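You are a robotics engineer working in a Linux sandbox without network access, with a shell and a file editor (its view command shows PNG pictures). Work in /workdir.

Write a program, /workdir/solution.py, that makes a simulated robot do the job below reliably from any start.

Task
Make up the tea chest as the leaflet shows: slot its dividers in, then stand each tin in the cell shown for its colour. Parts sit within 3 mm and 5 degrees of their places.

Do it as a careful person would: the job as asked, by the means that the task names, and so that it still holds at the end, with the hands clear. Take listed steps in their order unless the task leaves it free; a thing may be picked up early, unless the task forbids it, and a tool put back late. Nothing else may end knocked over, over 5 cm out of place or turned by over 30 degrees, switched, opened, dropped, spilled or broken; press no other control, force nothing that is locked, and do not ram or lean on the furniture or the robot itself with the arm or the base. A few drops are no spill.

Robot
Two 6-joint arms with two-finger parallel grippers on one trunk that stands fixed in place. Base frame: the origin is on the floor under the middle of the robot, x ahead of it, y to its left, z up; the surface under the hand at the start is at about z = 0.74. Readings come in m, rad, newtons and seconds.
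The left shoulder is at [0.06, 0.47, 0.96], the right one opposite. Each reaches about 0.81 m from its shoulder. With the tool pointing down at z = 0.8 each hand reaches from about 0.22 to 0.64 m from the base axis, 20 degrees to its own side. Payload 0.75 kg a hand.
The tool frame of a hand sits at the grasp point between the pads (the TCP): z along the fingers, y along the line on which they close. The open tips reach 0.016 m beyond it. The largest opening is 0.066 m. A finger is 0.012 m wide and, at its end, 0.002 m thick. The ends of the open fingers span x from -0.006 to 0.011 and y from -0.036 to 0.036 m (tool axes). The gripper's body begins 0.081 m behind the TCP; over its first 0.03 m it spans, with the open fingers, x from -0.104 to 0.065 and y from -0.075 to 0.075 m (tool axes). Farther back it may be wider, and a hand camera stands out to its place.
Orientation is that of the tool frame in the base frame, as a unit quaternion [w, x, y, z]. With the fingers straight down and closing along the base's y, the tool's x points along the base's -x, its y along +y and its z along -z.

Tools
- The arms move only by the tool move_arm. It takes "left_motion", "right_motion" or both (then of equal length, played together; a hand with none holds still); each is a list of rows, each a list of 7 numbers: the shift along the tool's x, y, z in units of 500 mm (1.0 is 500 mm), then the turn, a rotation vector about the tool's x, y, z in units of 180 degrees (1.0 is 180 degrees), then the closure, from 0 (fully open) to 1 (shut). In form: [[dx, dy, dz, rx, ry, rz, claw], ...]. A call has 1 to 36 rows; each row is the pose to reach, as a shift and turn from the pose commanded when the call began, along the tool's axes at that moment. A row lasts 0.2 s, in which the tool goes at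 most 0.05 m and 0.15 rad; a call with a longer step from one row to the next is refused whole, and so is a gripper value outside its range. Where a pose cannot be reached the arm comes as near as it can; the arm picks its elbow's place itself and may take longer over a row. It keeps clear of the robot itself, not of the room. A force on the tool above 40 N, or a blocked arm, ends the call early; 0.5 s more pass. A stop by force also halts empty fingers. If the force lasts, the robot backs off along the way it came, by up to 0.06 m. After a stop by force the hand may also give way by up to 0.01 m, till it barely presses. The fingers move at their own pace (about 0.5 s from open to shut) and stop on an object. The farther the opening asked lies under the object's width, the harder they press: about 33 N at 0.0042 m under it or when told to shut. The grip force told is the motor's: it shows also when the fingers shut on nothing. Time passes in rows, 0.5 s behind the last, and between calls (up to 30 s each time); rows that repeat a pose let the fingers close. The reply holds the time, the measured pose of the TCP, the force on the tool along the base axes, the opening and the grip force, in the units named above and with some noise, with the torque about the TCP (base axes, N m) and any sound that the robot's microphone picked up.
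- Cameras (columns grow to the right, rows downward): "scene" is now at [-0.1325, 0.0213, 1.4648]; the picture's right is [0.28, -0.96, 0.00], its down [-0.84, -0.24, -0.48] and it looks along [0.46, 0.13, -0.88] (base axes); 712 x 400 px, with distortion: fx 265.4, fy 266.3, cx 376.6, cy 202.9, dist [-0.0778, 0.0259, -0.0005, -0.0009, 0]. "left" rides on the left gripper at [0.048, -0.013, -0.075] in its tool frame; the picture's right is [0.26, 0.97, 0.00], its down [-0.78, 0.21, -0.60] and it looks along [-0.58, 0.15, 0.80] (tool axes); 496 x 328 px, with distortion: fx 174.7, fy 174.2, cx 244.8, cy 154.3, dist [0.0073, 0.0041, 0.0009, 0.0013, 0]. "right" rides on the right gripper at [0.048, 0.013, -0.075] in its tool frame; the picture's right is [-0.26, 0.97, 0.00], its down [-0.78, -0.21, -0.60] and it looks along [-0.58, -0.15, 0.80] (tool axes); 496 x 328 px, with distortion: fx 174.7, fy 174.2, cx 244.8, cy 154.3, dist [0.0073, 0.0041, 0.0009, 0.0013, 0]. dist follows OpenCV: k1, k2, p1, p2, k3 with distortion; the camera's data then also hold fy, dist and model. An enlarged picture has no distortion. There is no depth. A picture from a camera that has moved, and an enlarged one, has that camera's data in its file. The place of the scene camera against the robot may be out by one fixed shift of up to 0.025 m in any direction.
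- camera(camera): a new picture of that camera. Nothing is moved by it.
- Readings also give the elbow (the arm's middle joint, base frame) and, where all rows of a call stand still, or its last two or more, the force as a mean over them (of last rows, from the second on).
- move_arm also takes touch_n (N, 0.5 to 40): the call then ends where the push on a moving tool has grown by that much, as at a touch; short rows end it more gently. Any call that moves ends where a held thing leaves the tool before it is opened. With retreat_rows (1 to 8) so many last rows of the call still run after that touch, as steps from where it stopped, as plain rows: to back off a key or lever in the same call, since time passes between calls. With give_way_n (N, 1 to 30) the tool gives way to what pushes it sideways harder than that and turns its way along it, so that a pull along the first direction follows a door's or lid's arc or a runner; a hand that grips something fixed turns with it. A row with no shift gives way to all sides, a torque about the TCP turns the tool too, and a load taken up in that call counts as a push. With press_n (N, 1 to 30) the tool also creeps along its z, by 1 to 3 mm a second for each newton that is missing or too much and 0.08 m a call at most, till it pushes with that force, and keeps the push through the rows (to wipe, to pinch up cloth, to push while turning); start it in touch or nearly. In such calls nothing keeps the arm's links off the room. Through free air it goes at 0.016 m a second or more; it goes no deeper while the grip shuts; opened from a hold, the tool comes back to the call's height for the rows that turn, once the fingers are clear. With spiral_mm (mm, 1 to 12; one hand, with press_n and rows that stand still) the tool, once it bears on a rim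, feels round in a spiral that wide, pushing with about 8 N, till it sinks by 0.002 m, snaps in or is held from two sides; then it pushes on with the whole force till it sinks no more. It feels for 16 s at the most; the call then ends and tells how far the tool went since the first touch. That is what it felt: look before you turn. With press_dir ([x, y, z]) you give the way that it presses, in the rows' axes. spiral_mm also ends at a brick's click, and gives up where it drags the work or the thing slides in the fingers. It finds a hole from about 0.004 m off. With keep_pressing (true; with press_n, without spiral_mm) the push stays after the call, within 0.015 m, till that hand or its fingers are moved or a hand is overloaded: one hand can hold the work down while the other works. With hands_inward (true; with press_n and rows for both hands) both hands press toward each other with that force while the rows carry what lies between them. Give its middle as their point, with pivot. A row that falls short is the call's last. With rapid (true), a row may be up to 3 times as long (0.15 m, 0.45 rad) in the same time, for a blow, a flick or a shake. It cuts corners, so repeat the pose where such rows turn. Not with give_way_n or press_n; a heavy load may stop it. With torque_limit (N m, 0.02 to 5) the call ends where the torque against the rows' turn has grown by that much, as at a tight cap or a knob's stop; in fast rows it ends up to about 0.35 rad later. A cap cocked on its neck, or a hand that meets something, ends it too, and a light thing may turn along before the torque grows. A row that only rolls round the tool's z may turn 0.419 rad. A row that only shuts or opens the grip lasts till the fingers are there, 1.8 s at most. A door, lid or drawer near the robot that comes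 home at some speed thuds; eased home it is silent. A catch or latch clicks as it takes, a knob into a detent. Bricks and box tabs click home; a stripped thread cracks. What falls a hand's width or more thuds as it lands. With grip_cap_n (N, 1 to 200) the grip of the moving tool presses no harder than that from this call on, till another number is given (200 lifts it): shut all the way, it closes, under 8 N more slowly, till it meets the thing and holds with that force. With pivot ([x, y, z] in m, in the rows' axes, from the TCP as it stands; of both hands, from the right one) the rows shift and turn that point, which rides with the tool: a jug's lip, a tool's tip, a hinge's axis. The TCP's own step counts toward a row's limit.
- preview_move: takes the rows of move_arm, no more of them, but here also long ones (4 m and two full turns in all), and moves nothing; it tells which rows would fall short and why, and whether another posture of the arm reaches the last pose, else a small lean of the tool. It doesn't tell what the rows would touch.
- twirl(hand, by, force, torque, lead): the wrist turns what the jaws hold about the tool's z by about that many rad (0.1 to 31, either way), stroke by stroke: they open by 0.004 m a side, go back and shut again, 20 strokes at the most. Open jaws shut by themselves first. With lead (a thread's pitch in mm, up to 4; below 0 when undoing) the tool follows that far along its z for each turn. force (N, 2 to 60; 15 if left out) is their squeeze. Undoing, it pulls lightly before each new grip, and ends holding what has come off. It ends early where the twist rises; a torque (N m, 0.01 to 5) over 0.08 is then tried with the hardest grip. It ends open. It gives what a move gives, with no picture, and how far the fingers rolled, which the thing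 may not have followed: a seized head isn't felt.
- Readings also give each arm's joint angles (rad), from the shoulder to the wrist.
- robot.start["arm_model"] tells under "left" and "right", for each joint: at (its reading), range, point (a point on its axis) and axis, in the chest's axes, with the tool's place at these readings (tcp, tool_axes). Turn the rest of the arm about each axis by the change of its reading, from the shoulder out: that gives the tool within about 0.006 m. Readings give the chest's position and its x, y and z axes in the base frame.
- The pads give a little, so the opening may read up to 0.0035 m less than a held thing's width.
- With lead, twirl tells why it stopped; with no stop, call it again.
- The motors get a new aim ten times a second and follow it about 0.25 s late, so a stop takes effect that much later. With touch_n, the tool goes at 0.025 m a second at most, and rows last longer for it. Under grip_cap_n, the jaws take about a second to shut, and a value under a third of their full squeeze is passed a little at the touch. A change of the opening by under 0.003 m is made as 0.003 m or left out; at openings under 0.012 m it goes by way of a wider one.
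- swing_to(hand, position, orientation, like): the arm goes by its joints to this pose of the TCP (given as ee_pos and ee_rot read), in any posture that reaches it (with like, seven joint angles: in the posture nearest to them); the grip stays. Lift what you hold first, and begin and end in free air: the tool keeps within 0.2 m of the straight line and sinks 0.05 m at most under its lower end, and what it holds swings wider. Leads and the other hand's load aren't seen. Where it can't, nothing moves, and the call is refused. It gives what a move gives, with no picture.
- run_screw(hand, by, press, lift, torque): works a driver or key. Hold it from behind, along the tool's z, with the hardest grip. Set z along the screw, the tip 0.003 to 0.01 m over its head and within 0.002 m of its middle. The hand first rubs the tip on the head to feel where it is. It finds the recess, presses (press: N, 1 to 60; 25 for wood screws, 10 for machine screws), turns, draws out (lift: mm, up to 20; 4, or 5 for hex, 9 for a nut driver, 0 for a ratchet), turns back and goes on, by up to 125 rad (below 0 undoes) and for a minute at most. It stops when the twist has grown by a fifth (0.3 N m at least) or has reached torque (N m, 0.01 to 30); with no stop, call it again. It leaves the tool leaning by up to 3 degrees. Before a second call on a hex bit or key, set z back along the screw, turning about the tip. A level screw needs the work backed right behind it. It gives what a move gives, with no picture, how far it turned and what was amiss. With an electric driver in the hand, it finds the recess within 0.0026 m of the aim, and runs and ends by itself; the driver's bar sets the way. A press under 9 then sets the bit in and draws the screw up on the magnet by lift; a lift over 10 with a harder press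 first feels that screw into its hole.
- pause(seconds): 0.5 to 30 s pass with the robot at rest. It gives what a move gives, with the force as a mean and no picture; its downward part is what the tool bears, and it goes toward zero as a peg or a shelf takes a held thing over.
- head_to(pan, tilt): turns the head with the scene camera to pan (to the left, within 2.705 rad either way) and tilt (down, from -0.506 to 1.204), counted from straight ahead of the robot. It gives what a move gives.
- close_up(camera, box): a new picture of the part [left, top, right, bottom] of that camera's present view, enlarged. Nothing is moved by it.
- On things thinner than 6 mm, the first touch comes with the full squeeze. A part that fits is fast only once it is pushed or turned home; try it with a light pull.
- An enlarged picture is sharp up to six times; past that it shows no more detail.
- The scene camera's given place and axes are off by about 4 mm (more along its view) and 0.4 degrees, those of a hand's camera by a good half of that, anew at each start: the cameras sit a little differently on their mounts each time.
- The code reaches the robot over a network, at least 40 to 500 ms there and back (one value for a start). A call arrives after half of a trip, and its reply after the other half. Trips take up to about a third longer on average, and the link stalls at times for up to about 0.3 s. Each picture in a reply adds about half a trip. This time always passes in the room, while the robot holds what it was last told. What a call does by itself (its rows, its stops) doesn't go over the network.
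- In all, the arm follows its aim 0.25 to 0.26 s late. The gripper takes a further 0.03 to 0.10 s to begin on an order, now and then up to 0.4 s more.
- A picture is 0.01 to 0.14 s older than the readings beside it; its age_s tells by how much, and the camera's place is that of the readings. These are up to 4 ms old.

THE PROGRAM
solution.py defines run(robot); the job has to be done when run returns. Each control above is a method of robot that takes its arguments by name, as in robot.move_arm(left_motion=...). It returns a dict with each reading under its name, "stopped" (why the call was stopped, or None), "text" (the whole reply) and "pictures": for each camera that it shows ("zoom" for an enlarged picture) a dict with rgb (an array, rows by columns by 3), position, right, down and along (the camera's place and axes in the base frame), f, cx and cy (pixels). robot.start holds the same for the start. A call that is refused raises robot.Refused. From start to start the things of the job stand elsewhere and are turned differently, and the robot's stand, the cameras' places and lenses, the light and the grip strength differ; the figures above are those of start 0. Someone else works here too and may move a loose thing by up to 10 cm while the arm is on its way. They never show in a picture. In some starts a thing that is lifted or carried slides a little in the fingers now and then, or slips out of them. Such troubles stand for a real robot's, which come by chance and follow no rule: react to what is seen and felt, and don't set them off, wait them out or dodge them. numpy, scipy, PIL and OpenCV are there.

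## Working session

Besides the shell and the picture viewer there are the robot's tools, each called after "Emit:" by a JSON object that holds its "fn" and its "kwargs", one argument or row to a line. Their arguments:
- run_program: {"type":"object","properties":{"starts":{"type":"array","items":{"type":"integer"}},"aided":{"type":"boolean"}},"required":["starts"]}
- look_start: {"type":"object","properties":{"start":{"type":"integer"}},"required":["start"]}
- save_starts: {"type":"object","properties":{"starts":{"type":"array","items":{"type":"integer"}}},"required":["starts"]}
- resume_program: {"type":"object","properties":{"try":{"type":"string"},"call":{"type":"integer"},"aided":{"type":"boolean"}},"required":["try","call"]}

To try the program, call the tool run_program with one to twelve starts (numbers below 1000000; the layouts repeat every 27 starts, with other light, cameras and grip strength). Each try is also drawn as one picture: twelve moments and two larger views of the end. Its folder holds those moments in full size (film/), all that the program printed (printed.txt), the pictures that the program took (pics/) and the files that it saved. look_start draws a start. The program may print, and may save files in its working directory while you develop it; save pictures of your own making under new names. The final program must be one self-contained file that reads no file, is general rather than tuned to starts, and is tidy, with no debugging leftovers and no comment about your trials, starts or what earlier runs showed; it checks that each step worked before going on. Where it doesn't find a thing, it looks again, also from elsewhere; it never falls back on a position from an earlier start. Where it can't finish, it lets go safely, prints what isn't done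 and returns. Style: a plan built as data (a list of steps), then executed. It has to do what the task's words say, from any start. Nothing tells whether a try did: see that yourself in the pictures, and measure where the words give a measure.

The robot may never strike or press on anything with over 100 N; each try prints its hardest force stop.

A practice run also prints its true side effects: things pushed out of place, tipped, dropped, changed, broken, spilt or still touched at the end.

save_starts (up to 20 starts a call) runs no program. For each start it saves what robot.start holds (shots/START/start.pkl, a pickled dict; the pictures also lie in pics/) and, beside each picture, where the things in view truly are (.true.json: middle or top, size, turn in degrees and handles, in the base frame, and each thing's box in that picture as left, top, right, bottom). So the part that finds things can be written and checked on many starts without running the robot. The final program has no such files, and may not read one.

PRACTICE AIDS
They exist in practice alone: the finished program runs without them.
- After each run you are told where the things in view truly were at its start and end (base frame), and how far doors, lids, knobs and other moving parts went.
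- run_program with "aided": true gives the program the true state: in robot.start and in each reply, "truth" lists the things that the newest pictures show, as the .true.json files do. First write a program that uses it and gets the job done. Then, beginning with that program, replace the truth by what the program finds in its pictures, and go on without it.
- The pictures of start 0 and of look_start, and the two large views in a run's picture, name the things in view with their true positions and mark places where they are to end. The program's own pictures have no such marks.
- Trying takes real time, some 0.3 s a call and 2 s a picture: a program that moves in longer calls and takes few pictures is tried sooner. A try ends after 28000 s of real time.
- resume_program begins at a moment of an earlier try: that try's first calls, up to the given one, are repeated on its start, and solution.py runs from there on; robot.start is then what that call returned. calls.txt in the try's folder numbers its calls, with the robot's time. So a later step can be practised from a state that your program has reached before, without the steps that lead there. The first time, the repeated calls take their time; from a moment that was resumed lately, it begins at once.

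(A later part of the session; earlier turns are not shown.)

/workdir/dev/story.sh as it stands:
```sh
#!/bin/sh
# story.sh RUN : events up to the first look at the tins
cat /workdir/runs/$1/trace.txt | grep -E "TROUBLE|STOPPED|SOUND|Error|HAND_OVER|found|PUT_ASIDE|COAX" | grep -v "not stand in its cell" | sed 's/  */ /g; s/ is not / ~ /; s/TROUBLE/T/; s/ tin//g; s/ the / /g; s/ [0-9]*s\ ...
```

Emit:
{"fn": "run_program", "kwargs": {
  "starts": [27,3,5,6,12,15,16,9],
  "aided": true
}}

```text
start 27: the program crashed; ended at 1563 s after 968 calls; force stops 0; side effects: none; picture: runs/033_start27/film.png
truly, at the start (base frame, m): bamboo tea chest middle [0.495, -0.028, 0.763], turned -151.0 degrees; long divider middle [0.41, 0.225, 0.766], turned -80.0 degrees; short divider middle [0.304, 0.207, 0.766], turned -80.0 degrees; short divider middle [0.339, 0.213, 0.766], turned -80.0 degrees; short divider middle [0.375, 0.219, 0.766], turned -80.0 degrees; green tea tin middle [0.436, -0.351, 0.773], turned -174.0 degrees; yellow tea tin middle [0.519, -0.306, 0.773], turned -1.0 degrees; red tea tin middle [0.312, -0.043, 0.773], turned 151.0 degrees; cream tea tin middle [0.603, -0.284, 0.773], turned -53.0 degrees; blue tea tin middle [0.278, -0.222, 0.773], turned -49.0 degrees; black tea tin middle [0.371, -0.192, 0.773], turned 81.0 degrees; orange tea tin middle [0.38, -0.269, 0.773], turned -56.0 degrees; purple tea tin middle [0.276, -0.309, 0.773], turned -129.0 degrees; divider stand middle [0.357, 0.216, 0.749], turned -80.0 degrees
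truly, at the end (base frame, m): bamboo tea chest middle [0.451, 0.033, 0.763], turned -162.0 degrees; long divider middle [0.451, 0.032, 0.767], turned 18.0 degrees; short divider middle [0.401, 0.016, 0.767], turned -73.0 degrees; short divider middle [0.451, 0.033, 0.767], turned -72.0 degrees; short divider middle [0.502, 0.049, 0.767], turned -72.0 degrees; green tea tin middle [0.536, 0.032, 0.78], turned -97.0 degrees; yellow tea tin middle [0.486, 0.015, 0.78], turned -84.0 degrees; red tea tin middle [0.433, -0.001, 0.78], turned 168.0 degrees; cream tea tin middle [0.384, -0.017, 0.78], turned -6.0 degrees; blue tea tin middle [0.52, 0.081, 0.78], turned 29.0 degrees; black tea tin middle [0.47, 0.065, 0.78], turned 65.0 degrees; orange tea tin middle [0.416, 0.049, 0.78], turned 5.0 degrees; purple tea tin middle [0.367, 0.034, 0.78], turned -126.0 degrees

start 3: the program crashed; ended at 2424 s after 1153 calls; force stops 0; side effects: chest yellow on the floor; picture: runs/033_start3/film.png
truly, at the start (base frame, m): bamboo tea chest middle [0.338, 0.09, 0.763], turned 80.0 degrees; long divider middle [0.505, 0.427, 0.766], turned -86.0 degrees; short divider middle [0.398, 0.419, 0.766], turned -86.0 degrees; short divider middle [0.434, 0.422, 0.766], turned -86.0 degrees; short divider middle [0.47, 0.425, 0.766], turned -86.0 degrees; green tea tin middle [0.481, 0.103, 0.773], turned -115.0 degrees; yellow tea tin middle [0.403, -0.371, 0.773], turned 23.0 degrees; red tea tin middle [0.511, -0.109, 0.773], turned -9.0 degrees; cream tea tin middle [0.319, -0.157, 0.773], turned 112.0 degrees; blue tea tin middle [0.504, 0.02, 0.773], turned 94.0 degrees; black tea tin middle [0.427, -0.152, 0.773], turned 51.0 degrees; orange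 tea tin middle [0.286, -0.347, 0.773], turned -151.0 degrees; purple tea tin middle [0.549, -0.183, 0.773], turned 12.0 degrees; divider stand middle [0.452, 0.423, 0.749], turned -86.0 degrees; leaflet middle [0.726, 0.159, 0.873], turned -89.0 degrees
truly, at the end (base frame, m): bamboo tea chest middle [0.338, 0.092, 0.763], turned 79.0 degrees; long divider middle [0.337, 0.092, 0.767], turned -101.0 degrees; short divider middle [0.348, 0.143, 0.767], turned -11.0 degrees; short divider middle [0.337, 0.091, 0.767], turned -11.0 degrees; short divider middle [0.327, 0.039, 0.767], turned -11.0 degrees; green tea tin middle [0.296, 0.02, 0.78], turned -128.0 degrees; red tea tin middle [0.315, 0.123, 0.78], turned -36.0 degrees; cream tea tin middle [0.327, 0.174, 0.78], turned 19.0 degrees; blue tea tin middle [0.346, 0.008, 0.78], turned 82.0 degrees; black tea tin middle [0.357, 0.059, 0.78], turned 70.0 degrees; orange tea tin middle [0.369, 0.113, 0.78], turned -103.0 degrees; purple tea tin middle [0.378, 0.164, 0.78], turned 60.0 degrees; black roller middle [0.31, -0.76, 0.752], turned -90.0 degrees; divider stand middle [0.448, 0.423, 0.749], turned -86.0 degrees; rusty roller middle [0.41, -0.77, 0.752], turned -90.0 degrees
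Not done: stand the yellow tin in its cell (the yellow tin is nowhere in view).

start 5: the program crashed; ended at 1398 s after 841 calls; force stops 0; side effects: none; picture: runs/033_start5/film.png
truly, at the start (base frame, m): bamboo tea chest middle [0.409, 0.089, 0.763], turned 11.0 degrees; long divider middle [0.349, 0.32, 0.766], turned -85.0 degrees; short divider middle [0.241, 0.311, 0.766], turned -85.0 degrees; short divider middle [0.277, 0.314, 0.766], turned -85.0 degrees; short divider middle [0.313, 0.317, 0.766], turned -85.0 degrees; green tea tin middle [0.215, 0.048, 0.773], turned 3.0 degrees; yellow tea tin middle [0.496, -0.151, 0.773], turned 73.0 degrees; red tea tin middle [0.25, -0.177, 0.773], turned 21.0 degrees; cream tea tin middle [0.349, -0.079, 0.773], turned 60.0 degrees; blue tea tin middle [0.349, -0.268, 0.773], turned 37.0 degrees; black tea tin middle [0.483, -0.077, 0.773], turned 71.0 degrees; orange tea tin middle [0.327, -0.45, 0.773], turned -59.0 degrees; purple tea tin middle [0.473, -0.325, 0.773], turned 8.0 degrees; divider stand middle [0.295, 0.315, 0.749], turned -85.0 degrees; leaflet middle [0.679, -0.028, 0.873], turned -97.0 degrees
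truly, at the end (base frame, m): bamboo tea chest middle [0.405, 0.091, 0.763], turned 11.0 degrees; long divider middle [0.405, 0.091, 0.767], turned 11.0 degrees; short divider middle [0.458, 0.101, 0.767], turned -79.0 degrees; short divider middle [0.406, 0.091, 0.767], turned -79.0 degrees; short divider middle [0.353, 0.081, 0.767], turned -79.0 degrees; green tea tin middle [0.323, 0.103, 0.78], turned 38.0 degrees; yellow tea tin middle [0.374, 0.112, 0.78], turned 120.0 degrees; red tea tin middle [0.2, -0.145, 0.763], turned 11.0 degrees; cream tea tin middle [0.478, 0.133, 0.78], turned 84.0 degrees; blue tea tin middle [0.332, 0.05, 0.78], turned 47.0 degrees; black tea tin middle [0.384, 0.059, 0.78], turned 67.0 degrees; orange tea tin middle [0.435, 0.069, 0.78], turned -54.0 degrees; purple tea tin middle [0.266, 0.042, 0.763], turned -170.0 degrees; divider stand middle [0.295, 0.315, 0.749], turned -85.0 degrees; black roller middle [0.26, -0.86, 0.752], turned -90.0 degrees
Not done: stand the purple tin in its cell (no arm has a clear way to bring the purple tin to its place).
Not done: stand the red tin in its cell (no arm has a clear way to bring the red tin to its place).

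start 6: the program crashed; ended at 1789 s after 959 calls; force stops 0; side effects: none; picture: runs/033_start6/film.png
truly, at the start (base frame, m): bamboo tea chest middle [0.484, 0.04, 0.763], turned 69.0 degrees; long divider middle [0.384, 0.304, 0.766], turned -67.0 degrees; short divider middle [0.284, 0.262, 0.766], turned -67.0 degrees; short divider middle [0.317, 0.276, 0.766], turned -67.0 degrees; short divider middle [0.35, 0.29, 0.766], turned -67.0 degrees; green tea tin middle [0.316, 0.105, 0.773], turned -107.0 degrees; yellow tea tin middle [0.344, -0.147, 0.773], turned -171.0 degrees; red tea tin middle [0.426, -0.219, 0.773], turned 174.0 degrees; cream tea tin middle [0.434, -0.298, 0.773], turned -157.0 degrees; blue tea tin middle [0.574, -0.214, 0.773], turned -101.0 degrees; black tea tin middle [0.329, -0.04, 0.773], turned -154.0 degrees; orange tea tin middle [0.46, -0.472, 0.773], turned 72.0 degrees; purple tea tin middle [0.54, -0.3, 0.773], turned -163.0 degrees; divider stand middle [0.334, 0.283, 0.749], turned -67.0 degrees
truly, at the end (base frame, m): bamboo tea chest middle [0.491, 0.037, 0.763], turned 69.0 degrees; long divider middle [0.491, 0.038, 0.767], turned -111.0 degrees; short divider middle [0.51, 0.087, 0.767], turned -21.0 degrees; short divider middle [0.491, 0.038, 0.767], turned -21.0 degrees; short divider middle [0.471, -0.011, 0.767], turned -21.0 degrees; green tea tin middle [0.437, -0.026, 0.78], turned -145.0 degrees; yellow tea tin middle [0.458, 0.024, 0.78], turned -176.0 degrees; red tea tin middle [0.476, 0.072, 0.78], turned -133.0 degrees; cream tea tin middle [0.495, 0.121, 0.78], turned 17.0 degrees; blue tea tin middle [0.486, -0.045, 0.78], turned 137.0 degrees; black tea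 tin middle [0.506, 0.005, 0.78], turned -153.0 degrees; orange tea tin middle [0.527, 0.053, 0.78], turned 53.0 degrees; purple tea tin middle [0.543, 0.101, 0.78], turned -128.0 degrees; divider stand middle [0.338, 0.286, 0.749], turned -69.0 degrees

start 12: the program crashed; ended at 1806 s after 837 calls; force stops 0; side effects: none; picture: runs/033_start12/film.png
truly, at the start (base frame, m): bamboo tea chest middle [0.469, 0.108, 0.763], turned 63.0 degrees; long divider middle [0.518, 0.365, 0.766], turned -92.0 degrees; short divider middle [0.41, 0.368, 0.766], turned -92.0 degrees; short divider middle [0.446, 0.367, 0.766], turned -92.0 degrees; short divider middle [0.482, 0.366, 0.766], turned -92.0 degrees; green tea tin middle [0.362, -0.114, 0.773], turned 86.0 degrees; yellow tea tin middle [0.451, -0.103, 0.773], turned 1.0 degrees; red tea tin middle [0.316, 0.028, 0.773], turned 177.0 degrees; cream tea tin middle [0.232, -0.079, 0.773], turned 132.0 degrees; blue tea tin middle [0.305, -0.212, 0.773], turned 127.0 degrees; black tea tin middle [0.247, 0.195, 0.773], turned -87.0 degrees; orange tea tin middle [0.526, -0.133, 0.773], turned 0.0 degrees; purple tea tin middle [0.406, -0.264, 0.773], turned 94.0 degrees; divider stand middle [0.464, 0.366, 0.749], turned -92.0 degrees
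truly, at the end (base frame, m): bamboo tea chest middle [0.464, 0.112, 0.763], turned 63.0 degrees; long divider middle [0.464, 0.111, 0.767], turned -117.0 degrees; short divider middle [0.487, 0.159, 0.767], turned -26.0 degrees; short divider middle [0.463, 0.112, 0.767], turned -26.0 degrees; short divider middle [0.44, 0.064, 0.767], turned -27.0 degrees; green tea tin middle [0.405, 0.053, 0.78], turned 157.0 degrees; yellow tea tin middle [0.427, 0.1, 0.78], turned 39.0 degrees; red tea tin middle [0.451, 0.146, 0.78], turned 135.0 degrees; cream tea tin middle [0.474, 0.194, 0.78], turned -38.0 degrees; blue tea tin middle [0.451, 0.03, 0.78], turned 100.0 degrees; black tea tin middle [0.474, 0.076, 0.78], turned -129.0 degrees; orange tea tin middle [0.498, 0.124, 0.78], turned 64.0 degrees; purple tea tin middle [0.523, 0.172, 0.78], turned 116.0 degrees; black roller middle [0.26, -0.76, 0.752], turned -90.0 degrees; rusty roller middle [0.36, -0.77, 0.752], turned -90.0 degrees; divider stand middle [0.465, 0.366, 0.749], turned -91.0 degrees

start 15: the program crashed; ended at 6766 s after 3004 calls; force stops 0; side effects: chest cream on the floor; chest orange on the floor; picture: runs/033_start15/film.png
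truly, at the start (base frame, m): bamboo tea chest middle [0.401, 0.143, 0.763], turned -101.0 degrees; long divider middle [0.552, 0.352, 0.766], turned -81.0 degrees; short divider middle [0.445, 0.335, 0.766], turned -81.0 degrees; short divider middle [0.48, 0.341, 0.766], turned -81.0 degrees; short divider middle [0.516, 0.346, 0.766], turned -81.0 degrees; green tea tin middle [0.468, -0.281, 0.773], turned 122.0 degrees; yellow tea tin middle [0.367, -0.157, 0.773], turned 103.0 degrees; red tea tin middle [0.601, 0.039, 0.773], turned 179.0 degrees; cream tea tin middle [0.302, -0.058, 0.773], turned -83.0 degrees; blue tea tin middle [0.469, -0.15, 0.773], turned -36.0 degrees; black tea tin middle [0.635, -0.221, 0.773], turned 150.0 degrees; orange tea tin middle [0.49, -0.062, 0.773], turned 10.0 degrees; purple tea tin middle [0.383, -0.271, 0.773], turned 16.0 degrees; divider stand middle [0.498, 0.344, 0.749], turned -81.0 degrees
truly, at the end (base frame, m): bamboo tea chest middle [0.393, 0.149, 0.763], turned -103.0 degrees; long divider middle [0.394, 0.149, 0.767], turned -103.0 degrees; short divider middle [0.382, 0.097, 0.767], turned -13.0 degrees; short divider middle [0.394, 0.149, 0.767], turned -13.0 degrees; short divider middle [0.406, 0.201, 0.767], turned -13.0 degrees; green tea tin middle [0.437, 0.221, 0.78], turned -176.0 degrees; yellow tea tin middle [0.426, 0.17, 0.78], turned 135.0 degrees; red tea tin middle [0.413, 0.117, 0.78], turned -2.0 degrees; black tea tin middle [0.375, 0.18, 0.78], turned -164.0 degrees; purple tea tin middle [0.351, 0.076, 0.78], turned 48.0 degrees; black roller middle [0.31, -0.76, 0.752], turned -90.0 degrees; rusty roller middle [0.41, -0.77, 0.752], turned -90.0 degrees; bronze collar middle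 [0.32, -0.85, 0.756], turned -90.0 degrees
Not done: stand the cream tin in its cell (the cream tin is nowhere in view).
Not done: stand the blue tin in its cell (the blue tin is nowhere in view).
Not done: stand the orange tin in its cell (the orange tin is nowhere in view).

start 16: the program crashed; ended at 1915 s after 1036 calls; force stops 0; side effects: none; picture: runs/033_start16/film.png
truly, at the start (base frame, m): bamboo tea chest middle [0.347, 0.047, 0.763], turned -92.0 degrees; long divider middle [0.498, 0.326, 0.766], turned -102.0 degrees; short divider middle [0.393, 0.348, 0.766], turned -102.0 degrees; short divider middle [0.428, 0.341, 0.766], turned -102.0 degrees; short divider middle [0.463, 0.333, 0.766], turned -102.0 degrees; green tea tin middle [0.501, -0.143, 0.773], turned 152.0 degrees; yellow tea tin middle [0.276, -0.193, 0.773], turned 22.0 degrees; red tea tin middle [0.678, -0.239, 0.773], turned -7.0 degrees; cream tea tin middle [0.407, -0.165, 0.773], turned -55.0 degrees; blue tea tin middle [0.563, -0.013, 0.773], turned -4.0 degrees; black tea tin middle [0.49, 0.12, 0.773], turned -107.0 degrees; orange tea tin middle [0.524, -0.396, 0.773], turned 66.0 degrees; purple tea tin middle [0.354, -0.328, 0.773], turned -140.0 degrees; divider stand middle [0.446, 0.337, 0.749], turned -102.0 degrees
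truly, at the end (base frame, m): bamboo tea chest middle [0.347, 0.046, 0.763], turned -92.0 degrees; long divider middle [0.347, 0.046, 0.767], turned -92.0 degrees; short divider middle [0.346, -0.007, 0.767], turned -2.0 degrees; short divider middle [0.348, 0.047, 0.767], turned -2.0 degrees; short divider middle [0.35, 0.099, 0.767], turned -2.0 degrees; green tea tin middle [0.377, 0.124, 0.78], turned -145.0 degrees; yellow tea tin middle [0.375, 0.072, 0.78], turned 3.0 degrees; red tea tin middle [0.373, 0.018, 0.78], turned -10.0 degrees; cream tea tin middle [0.371, -0.034, 0.78], turned -57.0 degrees; blue tea tin middle [0.324, 0.125, 0.78], turned -148.0 degrees; black tea tin middle [0.322, 0.075, 0.78], turned -43.0 degrees; orange tea tin middle [0.321, 0.021, 0.78], turned -113.0 degrees; purple tea tin middle [0.319, -0.033, 0.78], turned -22.0 degrees; black roller middle [0.31, -0.81, 0.752], turned -90.0 degrees; divider stand middle [0.447, 0.337, 0.749], turned -102.0 degrees

start 9: the program crashed; ended at 1464 s after 896 calls; force stops 0; side effects: none; picture: runs/033_start9/film.png
truly, at the start (base frame, m): bamboo tea chest middle [0.311, 0.138, 0.763], turned -68.0 degrees; long divider middle [0.327, 0.405, 0.766], turned -66.0 degrees; short divider middle [0.229, 0.36, 0.766], turned -66.0 degrees; short divider middle [0.262, 0.375, 0.766], turned -66.0 degrees; short divider middle [0.294, 0.39, 0.766], turned -66.0 degrees; green tea tin middle [0.461, -0.334, 0.773], turned -53.0 degrees; yellow tea tin middle [0.519, -0.179, 0.773], turned 177.0 degrees; red tea tin middle [0.414, -0.06, 0.773], turned 70.0 degrees; cream tea tin middle [0.269, -0.067, 0.773], turned 18.0 degrees; blue tea tin middle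 [0.588, -0.088, 0.773], turned -136.0 degrees; black tea tin middle [0.222, -0.23, 0.773], turned -98.0 degrees; orange tea tin middle [0.278, -0.162, 0.773], turned 5.0 degrees; purple tea tin middle [0.388, -0.163, 0.773], turned 144.0 degrees; divider stand middle [0.278, 0.383, 0.749], turned -66.0 degrees; leaflet middle [0.696, 0.198, 0.873], turned -107.0 degrees
truly, at the end (base frame, m): bamboo tea chest middle [0.31, 0.14, 0.763], turned -68.0 degrees; long divider middle [0.31, 0.14, 0.767], turned -68.0 degrees; short divider middle [0.33, 0.091, 0.767], turned 22.0 degrees; short divider middle [0.31, 0.141, 0.767], turned 22.0 degrees; short divider middle [0.29, 0.19, 0.767], turned 22.0 degrees; green tea tin middle [0.207, 0.089, 0.763], turned -151.0 degrees; yellow tea tin middle [0.324, 0.175, 0.78], turned 153.0 degrees; red tea tin middle [0.345, 0.125, 0.78], turned -65.0 degrees; cream tea tin middle [0.364, 0.077, 0.78], turned -52.0 degrees; blue tea tin middle [0.256, 0.203, 0.78], turned 155.0 degrees; black tea tin middle [0.276, 0.155, 0.78], turned 132.0 degrees; orange tea tin middle [0.296, 0.106, 0.78], turned -42.0 degrees; purple tea tin middle [0.317, 0.056, 0.78], turned 165.0 degrees; divider stand middle [0.277, 0.382, 0.749], turned -66.0 degrees; black roller middle [0.26, -0.76, 0.752], turned -90.0 degrees; rusty roller middle [0.36, -0.77, 0.752], turned -90.0 degrees
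Not done: stand the green tin in its cell (no arm has a clear way to bring the green tin to its place).
```

```bash
cd /workdir; sed -i 's/grep -v "not in its cell"/grep -v "not stand in its cell"/; s/awk .\/INSPECT\/{n++} n<2. /cat /' dev/story.sh; for s in 27 3 5 6 12 15 16 9; do echo "== $s"; dev/story.sh 033_start$s | grep -vE "HO |SOUND" | sed 's/axis \[[^]]*\]//; s/T dropped on purpose/DROP/; s/no arm has a clear way.*/NOWAY/; s/\.[0-9]* / /g' | cut -c1-95 | tr '\n' ';' | cut -c1-1500; echo; done
```

```text
== 27
[393] DROP;[410] found [ 425 -277 773 ] tilt 180  [([0.426, -0.276, 0.773], 180)];[643] DROP;[661] found [284 17 762 ] tilt 90  [([0.283, 0.018, 0.763], 90)];[797] DROP;[803] T orange ~ where it was expected;[815] found [267 113 762 ] tilt 90  [([0.266, 0.113, 0.763], 90)];[939] found [470 66 780 ] tilt 0  [([0.47, 0.067, 0.78], 0)];

== 3
[420] DROP;[438] found [320 119 801.97] tilt 54  [([0.322, 0.121, 0.801], 54)];[516] DROP;[522] T orange ~ where it was expected;[534] found [ 311 -113 773 ] tilt 180  [([0.315, -0.112, 0.773], 180)];[699] DROP;[704] T red ~ where it was expected;[716] found [322 125 809.56] tilt 27  [([0.324, 0.126, 0.81], 27)];[767] DROP;5 [786] T yellow ~ there;[838] T yellow is nowhere in view;5 [855] T yellow ~ there;[907] T yellow is nowhere in view;6 [926] T yellow ~ there;[990] T yellow is nowhere in view;6 [1006] T yellow ~ there;[1070] T yellow is nowhere in view;6 [1086] T yellow ~ there;[1150] T yellow is nowhere in view;

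== 5
[294] DROP;[312] found [273 44 762 ] tilt 90  [([0.271, 0.043, 0.763], 90)];2 [312] T NOWAY;[359] DROP;[365] T orange ~ where it was expected;[377] found [302 -39 762 ] tilt 90  [([0.301, -0.042, 0.763], 90)];[549] STOPPED move_arm stopped in row 5 (left hand): held thing left tool; commanded pose is no;[549] T left arm was stopped: stopped in row 5 (left hand): held thing left tool; commanded pos;[571] DROP;[588] found [ 201 -142 762 ] tilt 90  [([0.2, -0.145, 0.763], 90)];[588] T NOWAY;[648] DROP;[653] T green ~ where it was expected;[665] found [305 88 820.28] tilt 1  [([0.304, 0.087, 0.82], 0)];[750] DROP;[755] T yellow ~ where it was expected;[767] found [338 94 846.36] tilt 0  [([0.338, 0.094, 0.846], 0)];3 [818] T NOWAY;3 [830] T NOWAY;

== 6
[259] T third short divider does not go in;[320] DROP;[337] found [431 3 819.91] tilt 1  [([0.431, 0.002, 0.82], 0)];[412] DROP;[430] found [ 280 -129 762 ] tilt 90  [([0.279, -0.132, 0.763], 90)];2 [526] DROP;[605] found [ 461 -108 762 ] tilt 90  [([0.461, -0.111, 0.763], 90)];[861] DROP;[879] found [352 167 762 ] tilt 90  [([0.354, 0.166, 0.763], 90)];[910] PUT_ASIDE right;[918] T cream cannot go in as it was held;

== 12
[478] DROP;[496] found [250 11 762 ] tilt 90  [([0.249, 0.008, 0.763], 90)];[562] found [ 382 -149 762 ] tilt 90  [([0.378, -0.153, 0.763], 90)];[751] DROP;[769] found [257 -85 762 ] tilt 90  [([0.256, -0.089, 0.763], 90)];

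== 15
[271] T cream ~ where it was expected;[291] DROP;17 [308] T cream ~ there;[482] T cream is nowhere in view;[500] DROP;[517] found [478 -23 762 ] tilt 90  [([0.477, -0.019, 0.763], 90)];[517] T NOWAY;[735] DROP;14 [751] T blue ~ there;[891] T blue is nowhere in view;14 [905] T blue ~ there;[1046] T blue is nowhere in view;[1158] DROP;[1163] T orange ~ where it was expected;13 [1176] T orange ~ there;[1308] T orange is nowhere in view;[1311] T orange ~ where it was expected;13 [1324] T orange ~ there;[1456] T orange is nowhere in view;[1499] DROP;[1548] T orange ~ where it was expected;18 [1564] T cream ~ there;[1748] T cream is nowhere in view;18 [1764] T cream ~ there;[1947] T cream is nowhere in view;18 [1963] T cream ~ there;[2147] T cream is nowhere in view;12 [2163] T blue ~ there;[2280] T blue is nowhere in view;11 [2296] T blue ~ there;[2404] T blue is nowhere in view;12 [2420] T blue ~ there;[2539] T blue is nowhere in view;[2542] T orange ~ where it was expected;13 [2555] T orange ~ there;[2691] T orange is nowhere in view;[2694] T orange ~ where it was expected;13 [2707] T orange ~ there;[2840] T orange is nowhere in view;[2843] T orange ~ where it was expected;14 [2854] T orange ~ there;[3001] T orange is nowhere in view;[3004] T orange ~ where it was expected;

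== 16
[251] T red ~ where it was expected;[271] DROP;[288] found [ 590 -208 762 ] tilt 90  [([0.591, -0.204, 0.763], 90)];[300] STOPPED move_arm stopped in row 6 (right hand): held thing left tool; commanded pose is n;[300] T right arm was stopped: stopped in row 6 (right hand): held thing left tool; commanded p;[360] DROP;[366] T orange ~ where it was expected;[377] found [319 -40 801.09] tilt 56  [([0.32, -0.037, 0.802], 56)];[466] DROP;[484] found [ 261 -202 762 ] tilt 90  [([0.263, -0.199, 0.763], 90)];[499] T purple slid in fingers;[517] found [ 261 -201 762 ] tilt 90  [([0.263, -0.198, 0.763], 90)];[590] DROP;[607] found [566 229 762 ] tilt 90  [([0.564, 0.237, 0.763], 90)];[688] DROP;[693] T blue ~ where it was expected;[705] found [333 138 804.14] tilt 89  [([0.332, 0.141, 0.81], 90)];[805] DROP;[823] found [235 64 762 ] tilt 90  [([0.236, 0.067, 0.763], 91)];[833] STOPPED move_arm stopped in row 8 (left hand): held thing left tool; commanded pose is no;[833] T left arm was stopped: stopped in row 8 (left hand): held thing left tool; commanded pos;[854] found [239 51 762 ] tilt 90  [([0.24, 0.054, 0.763], 90)];[885] PUT_ASIDE right;[893] T green cannot go in as it was held;[913] found [ 567 -203 762 ] tilt 90  [([0.568, -0.199, 0.763], 90)];

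== 9
[271] DROP;[288] found [415 -71 762 ] tilt 90  [([0.419, -0.074, 0.763], 90)];[382] DROP;[399] found [433 -47 762 ] tilt 90  [([0.44, -0.049, 0.763], 90)];[497] DROP;[502] T blue ~ where it was expected;[514] found [260 209 800.74] tilt 47  [([0.262, 0.207, 0.802], 47)];[590] DROP;[607] found [202 91 762 ] tilt 90  [([0.207, 0.089, 0.763], 90)];2 [607] T NOWAY;[629] DROP;[635] T orange ~ where it was expected;[646] found [444 -31 762 ] tilt 90  [([0.448, -0.032, 0.763], 90)];[757] found [514 -1 762 ] tilt 90  [([0.517, -0.003, 0.763], 90)];3 [885] T NOWAY;
```

```bash
cd /workdir && cat build.sh && wc -l src/*.py && ls runs | tail -30
```

```text
#!/bin/sh
# build.sh [extra files]: concatenates src/*.py (and dev overrides) into solution.py
cd /workdir
python - "$@" <<'P'
import glob,sys
parts=[open(f).read().strip('\n') for f in sorted(glob.glob('src/*.py'))+sys.argv[1:]]
open('solution.py','w').write('\n\n\n'.join(parts)+'\n')
P
   125 src/a_head.py
   242 src/b_shapes.py
   256 src/c_vision.py
   251 src/d_arm.py
   269 src/e_survey.py
   226 src/f_plan.py
   453 src/g_lookout.py
   353 src/h_job.py
    66 src/i_steps.py
  2241 total
029_start32
029_start34
029_start35
029_start36
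029_start38
029_start39
030_start1
030_start3
030_start8
030_start9
031_start1
031_start11
031_start13
031_start3
031_start5
031_start8
032_start0
032_start10
032_start14
032_start2
032_start4
032_start7
033_start12
033_start15
033_start16
033_start27
033_start3
033_start5
033_start6
033_start9
```

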